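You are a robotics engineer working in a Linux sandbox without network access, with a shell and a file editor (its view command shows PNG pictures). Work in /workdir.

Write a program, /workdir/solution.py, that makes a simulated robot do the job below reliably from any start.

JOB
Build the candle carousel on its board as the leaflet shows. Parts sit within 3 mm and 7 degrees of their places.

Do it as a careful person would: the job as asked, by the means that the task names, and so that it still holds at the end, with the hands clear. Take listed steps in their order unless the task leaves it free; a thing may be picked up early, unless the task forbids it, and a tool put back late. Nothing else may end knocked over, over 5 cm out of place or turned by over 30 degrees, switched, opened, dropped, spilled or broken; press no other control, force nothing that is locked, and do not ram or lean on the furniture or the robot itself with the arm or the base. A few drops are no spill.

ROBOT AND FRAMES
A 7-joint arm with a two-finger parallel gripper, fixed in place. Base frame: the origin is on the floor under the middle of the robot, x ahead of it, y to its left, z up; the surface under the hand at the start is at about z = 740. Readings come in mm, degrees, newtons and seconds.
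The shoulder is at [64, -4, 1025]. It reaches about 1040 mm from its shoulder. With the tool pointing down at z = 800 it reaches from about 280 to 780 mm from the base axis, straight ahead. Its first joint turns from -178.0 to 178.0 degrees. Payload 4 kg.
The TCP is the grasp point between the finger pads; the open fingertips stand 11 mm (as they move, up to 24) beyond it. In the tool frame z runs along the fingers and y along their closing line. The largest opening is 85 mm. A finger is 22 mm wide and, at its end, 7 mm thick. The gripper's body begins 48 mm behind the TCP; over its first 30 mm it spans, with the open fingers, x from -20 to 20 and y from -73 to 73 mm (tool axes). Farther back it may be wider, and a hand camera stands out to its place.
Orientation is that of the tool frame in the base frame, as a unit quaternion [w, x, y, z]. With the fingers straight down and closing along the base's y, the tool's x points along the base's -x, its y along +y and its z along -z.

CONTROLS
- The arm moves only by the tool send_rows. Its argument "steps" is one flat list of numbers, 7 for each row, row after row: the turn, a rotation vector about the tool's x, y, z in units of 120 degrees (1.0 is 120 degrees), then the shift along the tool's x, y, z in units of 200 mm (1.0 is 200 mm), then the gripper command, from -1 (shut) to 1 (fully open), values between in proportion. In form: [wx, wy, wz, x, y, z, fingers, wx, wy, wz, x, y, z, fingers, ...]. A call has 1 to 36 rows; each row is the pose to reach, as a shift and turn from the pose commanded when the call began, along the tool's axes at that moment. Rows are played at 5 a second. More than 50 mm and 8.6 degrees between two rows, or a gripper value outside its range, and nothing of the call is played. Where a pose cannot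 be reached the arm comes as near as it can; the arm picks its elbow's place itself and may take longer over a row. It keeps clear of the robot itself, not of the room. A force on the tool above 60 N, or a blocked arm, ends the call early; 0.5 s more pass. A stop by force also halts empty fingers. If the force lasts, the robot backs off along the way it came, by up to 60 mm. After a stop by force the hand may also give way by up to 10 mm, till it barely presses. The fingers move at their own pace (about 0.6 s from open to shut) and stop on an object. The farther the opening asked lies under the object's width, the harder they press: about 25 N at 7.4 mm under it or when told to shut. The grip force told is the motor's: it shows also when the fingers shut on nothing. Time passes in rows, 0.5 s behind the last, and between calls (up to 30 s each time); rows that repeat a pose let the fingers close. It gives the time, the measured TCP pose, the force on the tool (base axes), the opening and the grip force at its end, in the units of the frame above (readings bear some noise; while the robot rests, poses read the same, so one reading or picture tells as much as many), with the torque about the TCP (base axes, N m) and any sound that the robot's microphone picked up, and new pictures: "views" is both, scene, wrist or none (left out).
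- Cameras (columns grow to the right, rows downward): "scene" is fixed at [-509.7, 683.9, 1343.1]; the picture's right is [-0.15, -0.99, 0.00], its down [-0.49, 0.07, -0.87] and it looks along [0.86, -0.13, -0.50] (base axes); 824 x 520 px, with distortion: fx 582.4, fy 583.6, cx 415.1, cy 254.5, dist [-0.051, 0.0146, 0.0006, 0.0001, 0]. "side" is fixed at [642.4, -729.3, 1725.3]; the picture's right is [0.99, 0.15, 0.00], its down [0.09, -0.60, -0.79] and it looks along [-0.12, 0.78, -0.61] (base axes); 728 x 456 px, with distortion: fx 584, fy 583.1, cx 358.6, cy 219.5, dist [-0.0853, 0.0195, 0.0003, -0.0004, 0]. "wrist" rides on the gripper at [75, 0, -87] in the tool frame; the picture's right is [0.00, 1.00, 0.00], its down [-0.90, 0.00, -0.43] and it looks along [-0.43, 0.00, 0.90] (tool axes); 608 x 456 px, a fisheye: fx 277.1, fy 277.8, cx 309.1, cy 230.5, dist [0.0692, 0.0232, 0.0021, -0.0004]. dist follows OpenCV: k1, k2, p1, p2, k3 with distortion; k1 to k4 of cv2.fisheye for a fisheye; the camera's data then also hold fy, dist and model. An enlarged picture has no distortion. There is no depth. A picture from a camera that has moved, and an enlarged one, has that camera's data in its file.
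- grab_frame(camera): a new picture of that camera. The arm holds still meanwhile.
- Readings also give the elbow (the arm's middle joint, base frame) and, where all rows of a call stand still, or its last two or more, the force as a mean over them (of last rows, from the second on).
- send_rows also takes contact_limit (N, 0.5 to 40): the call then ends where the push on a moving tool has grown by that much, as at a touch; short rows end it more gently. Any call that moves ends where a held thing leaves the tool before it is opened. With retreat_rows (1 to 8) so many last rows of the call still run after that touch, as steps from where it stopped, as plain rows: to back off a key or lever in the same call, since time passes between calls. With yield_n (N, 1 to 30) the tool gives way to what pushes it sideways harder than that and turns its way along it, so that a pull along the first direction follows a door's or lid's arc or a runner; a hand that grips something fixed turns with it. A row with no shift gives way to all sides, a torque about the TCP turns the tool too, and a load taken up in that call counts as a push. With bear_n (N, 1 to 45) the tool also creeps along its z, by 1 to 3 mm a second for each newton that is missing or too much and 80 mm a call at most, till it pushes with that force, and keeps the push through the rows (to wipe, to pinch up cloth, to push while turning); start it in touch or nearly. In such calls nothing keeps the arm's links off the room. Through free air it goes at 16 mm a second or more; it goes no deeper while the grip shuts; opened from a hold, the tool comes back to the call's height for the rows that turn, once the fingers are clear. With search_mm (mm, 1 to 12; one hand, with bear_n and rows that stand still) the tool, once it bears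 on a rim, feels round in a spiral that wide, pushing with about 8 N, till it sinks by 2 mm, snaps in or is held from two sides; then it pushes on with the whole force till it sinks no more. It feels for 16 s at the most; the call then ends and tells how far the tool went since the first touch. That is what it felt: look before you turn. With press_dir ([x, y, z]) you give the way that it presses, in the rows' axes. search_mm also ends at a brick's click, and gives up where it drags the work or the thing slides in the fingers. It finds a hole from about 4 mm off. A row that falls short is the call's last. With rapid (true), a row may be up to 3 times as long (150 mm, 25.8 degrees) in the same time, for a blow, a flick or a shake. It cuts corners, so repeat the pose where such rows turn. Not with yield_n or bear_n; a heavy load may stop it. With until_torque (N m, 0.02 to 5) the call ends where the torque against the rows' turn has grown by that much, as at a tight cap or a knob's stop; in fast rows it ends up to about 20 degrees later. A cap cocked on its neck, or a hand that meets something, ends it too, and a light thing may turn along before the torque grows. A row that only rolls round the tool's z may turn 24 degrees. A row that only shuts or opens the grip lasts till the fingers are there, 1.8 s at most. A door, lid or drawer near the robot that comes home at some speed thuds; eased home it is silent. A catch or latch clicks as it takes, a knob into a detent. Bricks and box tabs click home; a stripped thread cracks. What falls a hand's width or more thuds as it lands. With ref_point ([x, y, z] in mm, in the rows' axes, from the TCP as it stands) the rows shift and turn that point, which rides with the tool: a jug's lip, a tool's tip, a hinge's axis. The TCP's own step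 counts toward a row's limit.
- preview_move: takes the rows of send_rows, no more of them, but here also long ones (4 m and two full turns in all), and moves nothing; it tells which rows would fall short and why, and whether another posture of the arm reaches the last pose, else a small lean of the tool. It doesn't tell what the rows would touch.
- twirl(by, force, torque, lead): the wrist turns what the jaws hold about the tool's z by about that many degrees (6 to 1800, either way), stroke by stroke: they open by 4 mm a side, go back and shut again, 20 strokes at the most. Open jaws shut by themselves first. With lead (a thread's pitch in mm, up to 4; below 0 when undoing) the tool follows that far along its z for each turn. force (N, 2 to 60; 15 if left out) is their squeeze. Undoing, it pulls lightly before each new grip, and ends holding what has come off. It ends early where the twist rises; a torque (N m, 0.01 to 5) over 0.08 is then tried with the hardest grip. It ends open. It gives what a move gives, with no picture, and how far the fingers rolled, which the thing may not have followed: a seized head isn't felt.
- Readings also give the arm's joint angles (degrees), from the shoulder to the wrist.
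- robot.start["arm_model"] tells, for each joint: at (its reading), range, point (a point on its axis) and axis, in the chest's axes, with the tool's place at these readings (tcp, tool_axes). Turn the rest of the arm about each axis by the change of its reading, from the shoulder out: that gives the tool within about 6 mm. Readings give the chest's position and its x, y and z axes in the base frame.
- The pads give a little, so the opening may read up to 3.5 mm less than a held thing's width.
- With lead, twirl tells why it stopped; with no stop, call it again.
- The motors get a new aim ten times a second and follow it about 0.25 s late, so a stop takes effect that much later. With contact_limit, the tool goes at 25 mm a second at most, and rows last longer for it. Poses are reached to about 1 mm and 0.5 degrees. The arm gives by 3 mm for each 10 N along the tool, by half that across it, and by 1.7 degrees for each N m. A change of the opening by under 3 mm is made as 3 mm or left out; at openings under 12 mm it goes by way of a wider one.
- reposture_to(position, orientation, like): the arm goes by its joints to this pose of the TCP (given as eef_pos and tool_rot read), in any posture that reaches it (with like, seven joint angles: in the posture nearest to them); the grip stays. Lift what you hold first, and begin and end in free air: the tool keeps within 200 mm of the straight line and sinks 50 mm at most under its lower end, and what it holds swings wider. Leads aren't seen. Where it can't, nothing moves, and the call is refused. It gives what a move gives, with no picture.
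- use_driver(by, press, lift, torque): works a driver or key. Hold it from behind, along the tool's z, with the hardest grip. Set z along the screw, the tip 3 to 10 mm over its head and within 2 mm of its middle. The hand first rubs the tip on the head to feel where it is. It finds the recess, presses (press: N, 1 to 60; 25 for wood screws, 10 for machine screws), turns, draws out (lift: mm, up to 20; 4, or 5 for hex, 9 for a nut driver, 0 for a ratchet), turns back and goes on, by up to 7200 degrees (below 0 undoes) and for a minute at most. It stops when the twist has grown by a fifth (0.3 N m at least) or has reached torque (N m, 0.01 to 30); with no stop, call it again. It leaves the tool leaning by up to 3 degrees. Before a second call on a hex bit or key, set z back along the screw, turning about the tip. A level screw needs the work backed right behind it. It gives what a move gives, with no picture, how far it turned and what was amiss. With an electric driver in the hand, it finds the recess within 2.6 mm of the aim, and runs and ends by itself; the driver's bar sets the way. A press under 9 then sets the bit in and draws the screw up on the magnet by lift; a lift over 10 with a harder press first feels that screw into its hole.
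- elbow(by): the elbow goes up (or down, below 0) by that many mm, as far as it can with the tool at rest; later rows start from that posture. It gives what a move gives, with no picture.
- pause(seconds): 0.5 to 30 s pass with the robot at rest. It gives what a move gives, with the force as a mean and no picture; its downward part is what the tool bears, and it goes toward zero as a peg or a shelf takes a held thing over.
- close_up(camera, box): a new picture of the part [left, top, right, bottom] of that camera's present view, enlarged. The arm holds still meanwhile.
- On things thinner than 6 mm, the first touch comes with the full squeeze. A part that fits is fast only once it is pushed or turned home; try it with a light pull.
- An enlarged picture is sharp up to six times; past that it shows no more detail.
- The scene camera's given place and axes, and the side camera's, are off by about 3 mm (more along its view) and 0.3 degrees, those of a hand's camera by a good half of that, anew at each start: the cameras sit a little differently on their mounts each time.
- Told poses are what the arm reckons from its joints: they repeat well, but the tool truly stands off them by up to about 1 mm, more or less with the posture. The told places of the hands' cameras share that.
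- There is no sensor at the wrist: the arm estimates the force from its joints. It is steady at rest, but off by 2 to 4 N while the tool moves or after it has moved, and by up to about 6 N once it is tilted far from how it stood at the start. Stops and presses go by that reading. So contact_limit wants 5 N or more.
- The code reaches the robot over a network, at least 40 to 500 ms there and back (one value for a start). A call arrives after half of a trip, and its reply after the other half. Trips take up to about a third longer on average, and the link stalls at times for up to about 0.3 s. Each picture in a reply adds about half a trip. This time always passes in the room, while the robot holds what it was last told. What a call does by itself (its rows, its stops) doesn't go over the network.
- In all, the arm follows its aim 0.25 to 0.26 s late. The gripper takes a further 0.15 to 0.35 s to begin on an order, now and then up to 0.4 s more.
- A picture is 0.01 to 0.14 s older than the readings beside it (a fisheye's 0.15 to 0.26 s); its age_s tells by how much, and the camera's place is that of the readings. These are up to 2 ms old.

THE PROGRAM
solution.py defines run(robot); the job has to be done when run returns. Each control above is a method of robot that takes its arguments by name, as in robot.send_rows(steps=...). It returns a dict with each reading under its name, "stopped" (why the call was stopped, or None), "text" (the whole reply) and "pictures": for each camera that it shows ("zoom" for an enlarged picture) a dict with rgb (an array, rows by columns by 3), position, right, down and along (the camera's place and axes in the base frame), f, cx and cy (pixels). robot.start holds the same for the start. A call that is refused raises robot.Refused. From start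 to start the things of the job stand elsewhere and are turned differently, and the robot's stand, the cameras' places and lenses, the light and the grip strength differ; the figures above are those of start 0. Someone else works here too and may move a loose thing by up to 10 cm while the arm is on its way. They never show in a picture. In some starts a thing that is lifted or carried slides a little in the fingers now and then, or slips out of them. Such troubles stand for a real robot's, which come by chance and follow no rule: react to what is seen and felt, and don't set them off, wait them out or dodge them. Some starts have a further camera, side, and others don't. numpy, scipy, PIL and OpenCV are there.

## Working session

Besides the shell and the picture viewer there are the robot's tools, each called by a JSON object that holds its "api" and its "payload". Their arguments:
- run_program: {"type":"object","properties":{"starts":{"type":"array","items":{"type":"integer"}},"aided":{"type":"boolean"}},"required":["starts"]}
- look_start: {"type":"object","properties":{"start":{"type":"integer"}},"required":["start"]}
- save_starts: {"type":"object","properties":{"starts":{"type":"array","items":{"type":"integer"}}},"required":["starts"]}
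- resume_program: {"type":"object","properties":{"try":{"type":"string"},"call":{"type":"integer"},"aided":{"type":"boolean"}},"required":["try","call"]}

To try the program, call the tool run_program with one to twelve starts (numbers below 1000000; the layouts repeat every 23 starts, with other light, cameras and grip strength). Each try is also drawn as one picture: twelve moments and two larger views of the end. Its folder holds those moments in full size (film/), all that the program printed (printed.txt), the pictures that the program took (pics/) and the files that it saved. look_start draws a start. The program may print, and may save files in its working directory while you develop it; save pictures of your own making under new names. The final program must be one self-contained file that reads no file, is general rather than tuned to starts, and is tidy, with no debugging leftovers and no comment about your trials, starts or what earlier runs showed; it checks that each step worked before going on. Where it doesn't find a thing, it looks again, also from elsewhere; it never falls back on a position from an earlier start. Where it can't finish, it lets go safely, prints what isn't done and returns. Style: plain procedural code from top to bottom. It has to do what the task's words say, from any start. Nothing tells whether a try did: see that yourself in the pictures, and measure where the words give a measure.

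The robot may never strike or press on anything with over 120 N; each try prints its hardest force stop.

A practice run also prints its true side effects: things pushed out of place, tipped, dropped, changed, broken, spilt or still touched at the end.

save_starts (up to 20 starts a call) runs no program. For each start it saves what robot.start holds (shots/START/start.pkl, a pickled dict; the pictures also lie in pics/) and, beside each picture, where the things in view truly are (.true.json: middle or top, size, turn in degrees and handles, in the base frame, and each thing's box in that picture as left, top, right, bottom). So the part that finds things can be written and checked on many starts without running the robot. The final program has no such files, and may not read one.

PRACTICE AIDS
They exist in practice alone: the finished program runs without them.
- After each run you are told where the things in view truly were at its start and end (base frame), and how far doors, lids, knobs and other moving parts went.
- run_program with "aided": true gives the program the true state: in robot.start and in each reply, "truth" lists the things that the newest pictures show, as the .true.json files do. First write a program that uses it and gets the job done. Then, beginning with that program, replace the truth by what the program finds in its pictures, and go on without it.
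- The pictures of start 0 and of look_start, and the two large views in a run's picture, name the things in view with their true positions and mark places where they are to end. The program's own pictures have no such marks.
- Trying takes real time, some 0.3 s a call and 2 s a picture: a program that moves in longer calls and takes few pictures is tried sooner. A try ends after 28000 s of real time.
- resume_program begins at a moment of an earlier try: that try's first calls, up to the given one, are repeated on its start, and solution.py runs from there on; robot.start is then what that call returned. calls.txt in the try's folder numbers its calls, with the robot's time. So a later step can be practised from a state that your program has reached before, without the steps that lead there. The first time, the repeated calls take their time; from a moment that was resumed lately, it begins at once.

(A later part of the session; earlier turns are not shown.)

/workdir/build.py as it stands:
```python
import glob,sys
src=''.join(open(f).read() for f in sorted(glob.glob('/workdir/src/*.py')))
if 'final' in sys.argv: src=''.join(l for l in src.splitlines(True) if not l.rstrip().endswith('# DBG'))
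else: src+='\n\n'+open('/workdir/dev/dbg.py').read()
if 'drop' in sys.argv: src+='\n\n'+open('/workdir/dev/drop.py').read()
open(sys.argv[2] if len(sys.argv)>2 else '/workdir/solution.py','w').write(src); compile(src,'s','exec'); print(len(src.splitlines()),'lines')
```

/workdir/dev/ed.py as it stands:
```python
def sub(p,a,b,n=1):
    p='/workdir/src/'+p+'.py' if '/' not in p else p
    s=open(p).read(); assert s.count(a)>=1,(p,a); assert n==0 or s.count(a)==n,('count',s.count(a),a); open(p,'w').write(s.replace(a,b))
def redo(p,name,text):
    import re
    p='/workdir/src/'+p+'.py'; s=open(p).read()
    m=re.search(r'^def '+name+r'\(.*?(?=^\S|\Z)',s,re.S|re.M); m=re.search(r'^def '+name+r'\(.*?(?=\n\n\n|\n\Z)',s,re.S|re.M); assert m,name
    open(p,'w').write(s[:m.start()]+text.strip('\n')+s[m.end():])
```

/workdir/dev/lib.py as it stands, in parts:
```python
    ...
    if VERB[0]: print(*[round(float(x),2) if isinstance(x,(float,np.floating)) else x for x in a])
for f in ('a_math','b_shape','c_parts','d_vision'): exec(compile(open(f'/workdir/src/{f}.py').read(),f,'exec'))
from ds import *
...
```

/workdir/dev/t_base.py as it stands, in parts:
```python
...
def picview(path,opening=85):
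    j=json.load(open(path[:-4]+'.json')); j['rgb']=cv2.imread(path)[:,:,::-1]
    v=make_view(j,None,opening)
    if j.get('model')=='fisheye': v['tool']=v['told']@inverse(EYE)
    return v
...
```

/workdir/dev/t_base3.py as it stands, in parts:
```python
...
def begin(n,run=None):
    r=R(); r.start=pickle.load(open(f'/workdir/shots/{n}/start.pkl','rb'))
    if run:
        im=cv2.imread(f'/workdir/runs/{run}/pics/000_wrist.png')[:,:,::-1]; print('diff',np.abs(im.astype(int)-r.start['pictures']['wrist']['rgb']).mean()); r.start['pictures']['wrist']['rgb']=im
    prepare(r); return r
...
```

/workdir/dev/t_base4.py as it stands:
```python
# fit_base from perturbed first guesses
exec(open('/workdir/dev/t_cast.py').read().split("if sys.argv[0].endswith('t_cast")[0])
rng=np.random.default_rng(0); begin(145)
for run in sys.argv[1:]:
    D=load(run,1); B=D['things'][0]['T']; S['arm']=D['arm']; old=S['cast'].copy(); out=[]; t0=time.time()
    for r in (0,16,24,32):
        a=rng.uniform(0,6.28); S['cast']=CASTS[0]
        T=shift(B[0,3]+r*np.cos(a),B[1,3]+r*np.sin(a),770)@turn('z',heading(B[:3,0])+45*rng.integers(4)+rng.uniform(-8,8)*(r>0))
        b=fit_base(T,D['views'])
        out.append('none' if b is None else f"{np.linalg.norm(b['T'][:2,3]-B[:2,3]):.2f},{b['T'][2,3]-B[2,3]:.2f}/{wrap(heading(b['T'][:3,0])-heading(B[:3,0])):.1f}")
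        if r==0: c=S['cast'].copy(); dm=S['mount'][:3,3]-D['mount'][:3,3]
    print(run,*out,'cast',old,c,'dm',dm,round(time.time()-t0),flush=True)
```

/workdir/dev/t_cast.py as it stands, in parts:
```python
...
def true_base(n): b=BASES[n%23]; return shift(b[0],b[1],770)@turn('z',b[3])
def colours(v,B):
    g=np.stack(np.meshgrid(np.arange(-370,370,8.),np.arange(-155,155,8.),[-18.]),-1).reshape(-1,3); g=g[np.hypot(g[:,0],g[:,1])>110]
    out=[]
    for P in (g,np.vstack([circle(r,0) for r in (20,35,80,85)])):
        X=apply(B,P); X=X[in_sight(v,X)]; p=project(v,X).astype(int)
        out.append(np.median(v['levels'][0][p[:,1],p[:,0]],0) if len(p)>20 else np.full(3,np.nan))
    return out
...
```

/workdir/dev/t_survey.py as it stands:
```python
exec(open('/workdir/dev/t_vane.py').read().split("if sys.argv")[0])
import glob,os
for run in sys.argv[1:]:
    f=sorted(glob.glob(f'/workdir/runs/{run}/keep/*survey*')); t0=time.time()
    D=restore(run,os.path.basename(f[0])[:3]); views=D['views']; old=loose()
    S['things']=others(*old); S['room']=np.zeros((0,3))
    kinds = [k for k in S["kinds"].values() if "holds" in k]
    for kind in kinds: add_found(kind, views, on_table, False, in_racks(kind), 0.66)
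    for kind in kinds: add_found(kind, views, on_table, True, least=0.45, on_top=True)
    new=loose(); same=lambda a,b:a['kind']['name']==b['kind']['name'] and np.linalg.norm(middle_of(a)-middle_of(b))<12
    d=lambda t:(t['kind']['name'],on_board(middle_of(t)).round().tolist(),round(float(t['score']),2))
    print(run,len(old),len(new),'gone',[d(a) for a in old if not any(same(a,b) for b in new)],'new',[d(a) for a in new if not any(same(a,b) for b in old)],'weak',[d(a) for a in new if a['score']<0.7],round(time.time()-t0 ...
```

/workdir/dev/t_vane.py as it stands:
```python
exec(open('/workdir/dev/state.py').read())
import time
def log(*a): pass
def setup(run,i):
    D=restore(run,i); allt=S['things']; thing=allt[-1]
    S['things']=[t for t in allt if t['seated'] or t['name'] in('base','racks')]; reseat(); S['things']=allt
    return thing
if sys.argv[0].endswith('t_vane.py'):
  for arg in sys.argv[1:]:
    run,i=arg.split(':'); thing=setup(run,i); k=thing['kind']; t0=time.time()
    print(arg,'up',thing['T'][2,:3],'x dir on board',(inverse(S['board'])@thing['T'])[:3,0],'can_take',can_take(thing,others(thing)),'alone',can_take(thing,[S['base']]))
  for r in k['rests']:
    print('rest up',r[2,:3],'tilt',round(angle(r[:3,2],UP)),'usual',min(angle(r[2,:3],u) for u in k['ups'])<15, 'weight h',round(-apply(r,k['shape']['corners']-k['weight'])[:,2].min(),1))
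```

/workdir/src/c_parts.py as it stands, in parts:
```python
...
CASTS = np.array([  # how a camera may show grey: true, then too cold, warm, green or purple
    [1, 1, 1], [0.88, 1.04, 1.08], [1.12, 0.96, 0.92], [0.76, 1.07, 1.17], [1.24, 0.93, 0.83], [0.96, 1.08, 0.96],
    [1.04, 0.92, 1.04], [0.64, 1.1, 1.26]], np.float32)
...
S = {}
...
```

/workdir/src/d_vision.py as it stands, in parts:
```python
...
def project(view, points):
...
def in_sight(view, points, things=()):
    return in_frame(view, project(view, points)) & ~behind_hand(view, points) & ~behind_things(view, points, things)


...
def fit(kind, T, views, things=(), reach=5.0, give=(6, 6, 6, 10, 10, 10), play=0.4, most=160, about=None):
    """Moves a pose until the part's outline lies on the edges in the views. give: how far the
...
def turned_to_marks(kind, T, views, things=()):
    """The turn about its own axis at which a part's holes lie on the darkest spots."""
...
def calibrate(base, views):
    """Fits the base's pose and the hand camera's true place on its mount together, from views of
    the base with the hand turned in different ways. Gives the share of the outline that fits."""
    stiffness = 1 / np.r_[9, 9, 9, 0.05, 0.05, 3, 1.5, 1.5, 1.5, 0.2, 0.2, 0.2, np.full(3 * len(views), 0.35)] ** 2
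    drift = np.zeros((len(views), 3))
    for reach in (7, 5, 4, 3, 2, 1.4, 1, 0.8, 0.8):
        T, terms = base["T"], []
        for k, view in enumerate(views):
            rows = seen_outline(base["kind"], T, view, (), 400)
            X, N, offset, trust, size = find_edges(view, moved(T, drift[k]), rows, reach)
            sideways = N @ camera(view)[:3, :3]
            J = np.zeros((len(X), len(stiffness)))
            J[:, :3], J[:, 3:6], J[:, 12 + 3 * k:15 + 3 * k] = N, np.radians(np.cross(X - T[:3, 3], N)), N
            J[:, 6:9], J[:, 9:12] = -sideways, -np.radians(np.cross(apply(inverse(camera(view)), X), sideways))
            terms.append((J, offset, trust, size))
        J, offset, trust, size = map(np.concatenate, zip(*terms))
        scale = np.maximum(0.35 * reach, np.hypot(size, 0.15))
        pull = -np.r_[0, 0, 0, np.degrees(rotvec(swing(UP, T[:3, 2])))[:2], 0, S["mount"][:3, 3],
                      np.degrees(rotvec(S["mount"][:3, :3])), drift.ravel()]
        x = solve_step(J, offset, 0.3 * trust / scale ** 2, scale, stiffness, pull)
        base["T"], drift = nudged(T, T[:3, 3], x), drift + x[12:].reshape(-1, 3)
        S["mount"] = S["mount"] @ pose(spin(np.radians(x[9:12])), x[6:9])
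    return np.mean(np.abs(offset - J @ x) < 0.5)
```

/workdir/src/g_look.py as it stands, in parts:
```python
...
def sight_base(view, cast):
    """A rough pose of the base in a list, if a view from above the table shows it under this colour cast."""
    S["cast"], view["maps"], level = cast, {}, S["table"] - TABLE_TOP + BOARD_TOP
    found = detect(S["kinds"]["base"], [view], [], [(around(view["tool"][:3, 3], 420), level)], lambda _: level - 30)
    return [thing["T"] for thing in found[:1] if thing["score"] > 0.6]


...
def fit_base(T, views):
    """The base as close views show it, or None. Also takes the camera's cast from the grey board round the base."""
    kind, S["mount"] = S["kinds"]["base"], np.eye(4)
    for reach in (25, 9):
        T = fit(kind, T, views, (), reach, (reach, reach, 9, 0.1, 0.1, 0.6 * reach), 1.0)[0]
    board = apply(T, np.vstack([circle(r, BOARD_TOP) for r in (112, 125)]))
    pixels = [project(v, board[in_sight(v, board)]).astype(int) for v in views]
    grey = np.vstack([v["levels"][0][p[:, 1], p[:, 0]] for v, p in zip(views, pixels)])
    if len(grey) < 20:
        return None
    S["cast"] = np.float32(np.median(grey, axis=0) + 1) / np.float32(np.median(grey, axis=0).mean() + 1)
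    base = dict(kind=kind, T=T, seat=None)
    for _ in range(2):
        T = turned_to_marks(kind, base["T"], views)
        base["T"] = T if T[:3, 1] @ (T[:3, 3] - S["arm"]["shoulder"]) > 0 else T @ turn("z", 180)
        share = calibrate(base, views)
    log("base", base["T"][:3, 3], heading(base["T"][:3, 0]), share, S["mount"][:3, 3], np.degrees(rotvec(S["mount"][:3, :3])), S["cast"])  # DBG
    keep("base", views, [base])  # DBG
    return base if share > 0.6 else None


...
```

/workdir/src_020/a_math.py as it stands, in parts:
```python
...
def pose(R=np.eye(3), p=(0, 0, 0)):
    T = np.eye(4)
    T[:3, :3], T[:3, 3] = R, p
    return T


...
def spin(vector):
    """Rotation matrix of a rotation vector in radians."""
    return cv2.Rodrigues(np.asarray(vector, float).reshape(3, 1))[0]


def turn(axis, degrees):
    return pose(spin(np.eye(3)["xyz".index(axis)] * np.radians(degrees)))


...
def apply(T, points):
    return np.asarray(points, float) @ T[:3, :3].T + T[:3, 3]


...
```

```bash
cd /workdir && python - <<'E'
exec(open('dev/ed.py').read())
sub('g_look','''    for reach in (25, 9):
        T = fit(kind, T, views, (), reach, (reach, reach, 9, 0.1, 0.1, 0.6 * reach), 1.0)[0]
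''','''    for reach in (45, 25, 9):
        T = fit(kind, T, views, (), reach, (reach, reach, 4, 0.1, 0.1, 10), 1.0)[0]
''')
sub('g_look','''    S["cast"] = np.float32(np.median(grey, axis=0) + 1) / np.float32(np.median(grey, axis=0).mean() + 1)
    base = dict(kind=kind, T=T, seat=None)
    for _ in range(2):
        T = turned_to_marks(kind, base["T"], views)
        base["T"] = T if T[:3, 1] @ (T[:3, 3] - S["arm"]["shoulder"]) > 0 else T @ turn("z", 180)
        share = calibrate(base, views)
''','''    grey = np.median(grey, axis=0) + 1
    S["cast"], base = np.float32(grey / grey.mean()), dict(kind=kind, T=T, seat=None)
    for _ in range(3):
        T = turned_to_marks(kind, base["T"], views)
        base["T"] = T if T[:3, 1] @ (T[:3, 3] - S["arm"]["shoulder"]) > 0 else T @ turn("z", 180)
        calibrate(base, views)
    share = fit(kind, base["T"], views, (), 2.0)[1]
''')
sub('g_look','return base if share > 0.6 else None','S["share"] = share  # DBG\n    return base if share > 0.6 else None')
sub('d_vision','''        S["mount"] = S["mount"] @ pose(spin(np.radians(x[9:12])), x[6:9])
    return np.mean(np.abs(offset - J @ x) < 0.5)
''','''        S["mount"] = S["mount"] @ pose(spin(np.radians(x[9:12])), x[6:9])
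''')
sub('d_vision','different ways. Gives the share of the outline that fits."""','different ways."""')
sub('/workdir/dev/t_base4.py','(0,16,24,32)','(0,16,32,45,60)')
sub('/workdir/dev/t_base4.py',"        if r==0:","        out[-1]+=f'({S[\"share\"]:.2f})'\n        if r==0:")
sub('/workdir/dev/t_base4.py',"'cast',old,c,'dm',dm,","")
E
grep -n "calibrate(" src/*.py; python dev/t_base4.py $(cd runs; ls -d 019_* 018_* 017_*) | sed 's/0.0[0-9],-*0.0[0-9]\/-*0.0/ok/g'
```

```text
src/d_vision.py:438:def calibrate(base, views):
src/g_look.py:65:        calibrate(base, views)
017_start101 ok(0.90) ok(0.90) ok(0.90) ok(0.90) none(0.18) 8
017_start103 ok(0.92) ok(0.92) ok(0.92) ok(0.92) none(0.24) 8
017_start105 ok(0.92) ok(0.92) ok(0.92) ok(0.92) none(0.22) 8
017_start107 ok(0.91) ok(0.91) ok(0.91) ok(0.91) none(0.21) 8
017_start109 ok(0.92) ok(0.92) ok(0.92) ok(0.92) none(0.21) 7
017_start111 ok(0.91) ok(0.91) ok(0.91) ok(0.91) none(0.23) 7
017_start20 ok(0.92) ok(0.92) ok(0.92) ok(0.92) none(0.25) 7
017_start21 ok(0.91) ok(0.91) ok(0.91) ok(0.91) none(0.28) 8
017_start22 ok(0.92) ok(0.92) ok(0.92) ok(0.92) none(0.17) 8
017_start95 ok(0.92) ok(0.92) ok(0.92) ok(0.92) none(0.20) 8
017_start97 ok(0.92) ok(0.92) ok(0.92) ok(0.91) none(0.19) 7
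017_start99 ok(0.93) ok(0.93) ok(0.93) ok(0.93) none(0.28) 7
018_start112 ok(0.93) ok(0.93) ok(0.93) ok(0.92) none(0.19) 8
018_start113 ok(0.93) ok(0.93) ok(0.93) ok(0.93) none(0.21) 7
018_start114 ok(0.93) ok(0.93) ok(0.93) ok(0.93) none(0.21) 8
018_start115 ok(0.92) ok(0.92) ok(0.92) ok(0.92) none(0.27) 8
018_start116 ok(0.92) ok(0.92) ok(0.92) ok(0.92) none(0.22) 8
018_start117 ok(0.92) ok(0.92) ok(0.92) ok(0.92) none(0.21) 8
018_start118 ok(0.91) ok(0.91) ok(0.91) ok(0.91) none(0.20) 7
018_start119 ok(0.92) ok(0.92) ok(0.92) ok(0.92) none(0.26) 6
018_start120 ok(0.90) ok(0.90) ok(0.90) ok(0.89) none(0.24) 8
018_start121 ok(0.92) ok(0.92) ok(0.92) ok(0.92) none(0.20) 7
018_start122 ok(0.93) ok(0.93) ok(0.93) ok(0.93) none(0.20) 7
018_start20 ok(0.93) ok(0.92) ok(0.93) ok(0.93) none(0.21) 9
019_start122 ok(0.92) ok(0.92) ok(0.92) ok(0.92) none(0.23) 9
019_start123 ok(0.92) ok(0.92) ok(0.92) ok(0.92) none(0.29) 8
019_start124 ok(0.92) ok(0.92) ok(0.92) ok(0.92) none(0.23) 8
019_start125 ok(0.91) ok(0.92) ok(0.91) ok(0.91) none(0.21) 8
019_start126 ok(0.93) ok(0.93) ok(0.93) ok(0.93) none(0.18) 7
019_start127 ok(0.92) ok(0.92) ok(0.92) ok(0.92) none(0.23) 7
019_start128 ok(0.91) ok(0.91) ok(0.91) ok(0.91) none(0.21) 8
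019_start129 ok(0.88) ok(0.89) ok(0.89) ok(0.88) none(0.18) 8
019_start130 ok(0.93) ok(0.93) ok(0.93) ok(0.93) none(0.16) 8
019_start131 ok(0.91) ok(0.91) ok(0.91) ok(0.91) none(0.27) 8
019_start132 ok(0.92) ok(0.92) ok(0.92) ok(0.92) none(0.22) 7
019_start133 ok(0.91) ok(0.90) ok(0.90) ok(0.91) none(0.22) 8
```

```bash
cd /workdir && sed -i '/S\["share"\] = share  # DBG/d' src/g_look.py && cat > dev/t_base5.py <<'E'
exec(open('/workdir/dev/t_cast.py').read().split("if sys.argv[0].endswith('t_cast")[0])
begin(145); part=int(sys.argv[1])
def err(T,n): return round(float(np.linalg.norm((T-true_base(n))[:2,3])))
if part==0:
  for p in sorted(glob.glob('/workdir/runs/020_start144/pics/*_wrist.png')):
    v=picview(p); t0=time.time(); print(p[-13:],[[err(T,144) for T in sight_base(v,c)] for c in CASTS],round(time.time()-t0),flush=True)
errs=[];miss=[]
for d in sorted(glob.glob('/workdir/shots/*'))[part::2]:
    n=int(d.split('/')[-1]); v=picview(d+'/pics/000_wrist.png'); f=sight_base(v,CASTS[0])
    if f: errs.append((err(f[0],n),n))
    else: miss.append((n,[[err(T,n) for T in sight_base(v,c)] for c in CASTS[1:]]))
print(len(errs),sorted(errs)[-8:]); print([(n,sum(e,[])) for n,e in miss])
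E
(timeout 570 python dev/t_base5.py 0 > /tmp/a0 2>&1 &  timeout 570 python dev/t_base5.py 1 > /tmp/a1 2>&1; wait); cat /tmp/a0 /tmp/a1
```

```text
000_wrist.png [[], [1], [], [2], [], [1], [], [4]] 1
006_wrist.png [[], [7], [], [2], [], [2], [], [0]] 2
008_wrist.png [[], [], [], [], [], [], [], []] 1
011_wrist.png [[], [3], [], [3], [], [3], [], [3]] 1
013_wrist.png [[], [], [], [], [], [], [], []] 1
016_wrist.png [[], [5], [], [5], [], [], [], [4]] 1
65 [(5, 1043), (5, 1067), (6, 1041), (6, 1071), (6, 1085), (7, 1114), (10, 1045), (14, 1013)]
[(1021, []), (1075, []), (1093, []), (1104, []), (1106, [])]
66 [(6, 1076), (8, 1034), (8, 1062), (9, 1032), (9, 1074), (10, 1046), (12, 1016), (15, 1036)]
[(1000, []), (1056, []), (1084, [2]), (144, [2, 3, 2, 3])]
```

```bash
cd /workdir && R=($(cd runs; ls -d 019_* 018_start11*)); (timeout 570 python dev/t_survey.py ${R[@]:0:10} > /tmp/a0 2>&1 &  timeout 570 python dev/t_survey.py ${R[@]:10:10} > /tmp/a1 2>&1; wait); cat /tmp/a0 /tmp/a1 | cut -c1-260
```

```text
018_start112 19 19 gone [] new [] weak [] 35
018_start113 19 19 gone [] new [] weak [] 53
018_start114 19 19 gone [] new [] weak [] 47
018_start115 19 19 gone [] new [] weak [] 52
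018_start116 19 19 gone [] new [] weak [] 46
018_start117 19 19 gone [] new [] weak [] 47
018_start118 19 19 gone [] new [] weak [] 34
018_start119 19 19 gone [] new [] weak [] 23
019_start122 19 19 gone [] new [] weak [] 28
019_start123 19 19 gone [] new [] weak [] 34
019_start124 19 19 gone [] new [] weak [] 51
019_start125 19 19 gone [] new [] weak [] 49
019_start126 19 19 gone [] new [] weak [] 52
019_start127 19 19 gone [] new [] weak [] 48
019_start128 19 19 gone [] new [] weak [] 48
019_start129 19 19 gone [] new [] weak [] 38
019_start130 19 19 gone [] new [] weak [] 27
019_start131 19 19 gone [] new [] weak [] 33
019_start132 19 19 gone [] new [] weak [] 29
019_start133 19 19 gone [] new [] weak [('tree', [333.0, 235.0, -21.0], 0.7)] 41
```

```bash
cd /workdir && cat > dev/t_extreme.py <<'E'
exec(open('/workdir/dev/t_cast.py').read().split("if sys.argv[0].endswith('t_cast")[0])
rows=[]
for d in sorted(glob.glob('/workdir/shots/*')):
    n=int(d.split('/')[-1]); v=picview(d+'/pics/000_wrist.png'); B=true_base(n); g,b=colours(v,B); im=v['levels'][0].astype(np.float32).mean(2)
    G=np.stack(np.meshgrid(np.arange(-370,370,4.),np.arange(-155,155,4.),[-18.]),-1).reshape(-1,3); X=apply(B,G[np.hypot(G[:,0],G[:,1])>110]); p=project(v,X[in_sight(v,X)]).astype(int)
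    hp=np.abs(im-cv2.GaussianBlur(im,(0,0),1.2)); noise=np.median(hp[p[:,1],p[:,0]])
    a=np.abs(cv2.Laplacian(im,cv2.CV_32F)); b2=np.abs(cv2.Laplacian(cv2.GaussianBlur(im,(0,0),1.5),cv2.CV_32F))
    sharp=np.percentile(a,99.5)/np.percentile(b2,99.5)
    dark=np.median(im[400:440,250:360])
    rows.append((n,g.mean(),g[0]/g[1],g[2]/g[1],g[1]/(g[0]+g[2])*2,noise,sharp,(im>250).mean(),dark,v['f'][0]))
A=np.array(rows)
for k,name in enumerate(('level','r/g','b/g','green','noise','sharp','burnt','dark','f'),1):
    o=np.argsort(A[:,k]); f=lambda I:' '.join(f"{int(A[i,0])}:{A[i,k]:.2f}" for i in I); print(name,'med %.2f'%np.median(A[:,k]),'| low',f(o[:4]),'| high',f(o[-4:]))
E
python dev/t_extreme.py
```

```text
level med 178.00 | low 1093:141.00 1031:143.00 1068:147.83 1036:151.00 | high 1096:225.67 1020:227.67 1086:240.67 1081:246.83
r/g med 0.99 | low 144:0.71 1015:0.84 1020:0.88 1018:0.93 | high 1017:1.07 1000:1.08 1075:1.09 145:1.10
b/g med 0.95 | low 10:0.89 1036:0.90 1013:0.90 1000:0.90 | high 1048:1.02 1104:1.02 1020:1.05 144:1.09
green med 1.03 | low 1075:0.99 145:0.99 1046:0.99 1104:1.00 | high 1076:1.06 1018:1.08 1015:1.09 144:1.11
noise med 1.22 | low 1020:0.56 1111:0.65 1051:0.67 1094:0.70 | high 1098:1.93 1049:1.97 1104:2.04 1109:2.06
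sharp med 4.67 | low 1090:2.43 1073:2.54 1038:2.61 1002:2.69 | high 1039:9.93 1078:10.17 17:10.36 1062:10.61
burnt med 0.00 | low 1002:0.00 1003:0.00 1001:0.00 1010:0.00 | high 1064:0.09 1096:0.09 1086:0.19 1081:0.22
dark med 12.00 | low 1010:6.00 1106:6.00 1056:6.33 1032:6.67 | high 3:22.00 1072:22.33 1005:23.33 2:25.67
f med 277.10 | low 0:277.10 1:277.10 10:277.10 1000:277.10 | high 6:277.10 7:277.10 8:277.10 9:277.10
```

```bash
cd /workdir && python build.py && cp -r src src_021
```

```text
2370 lines
```

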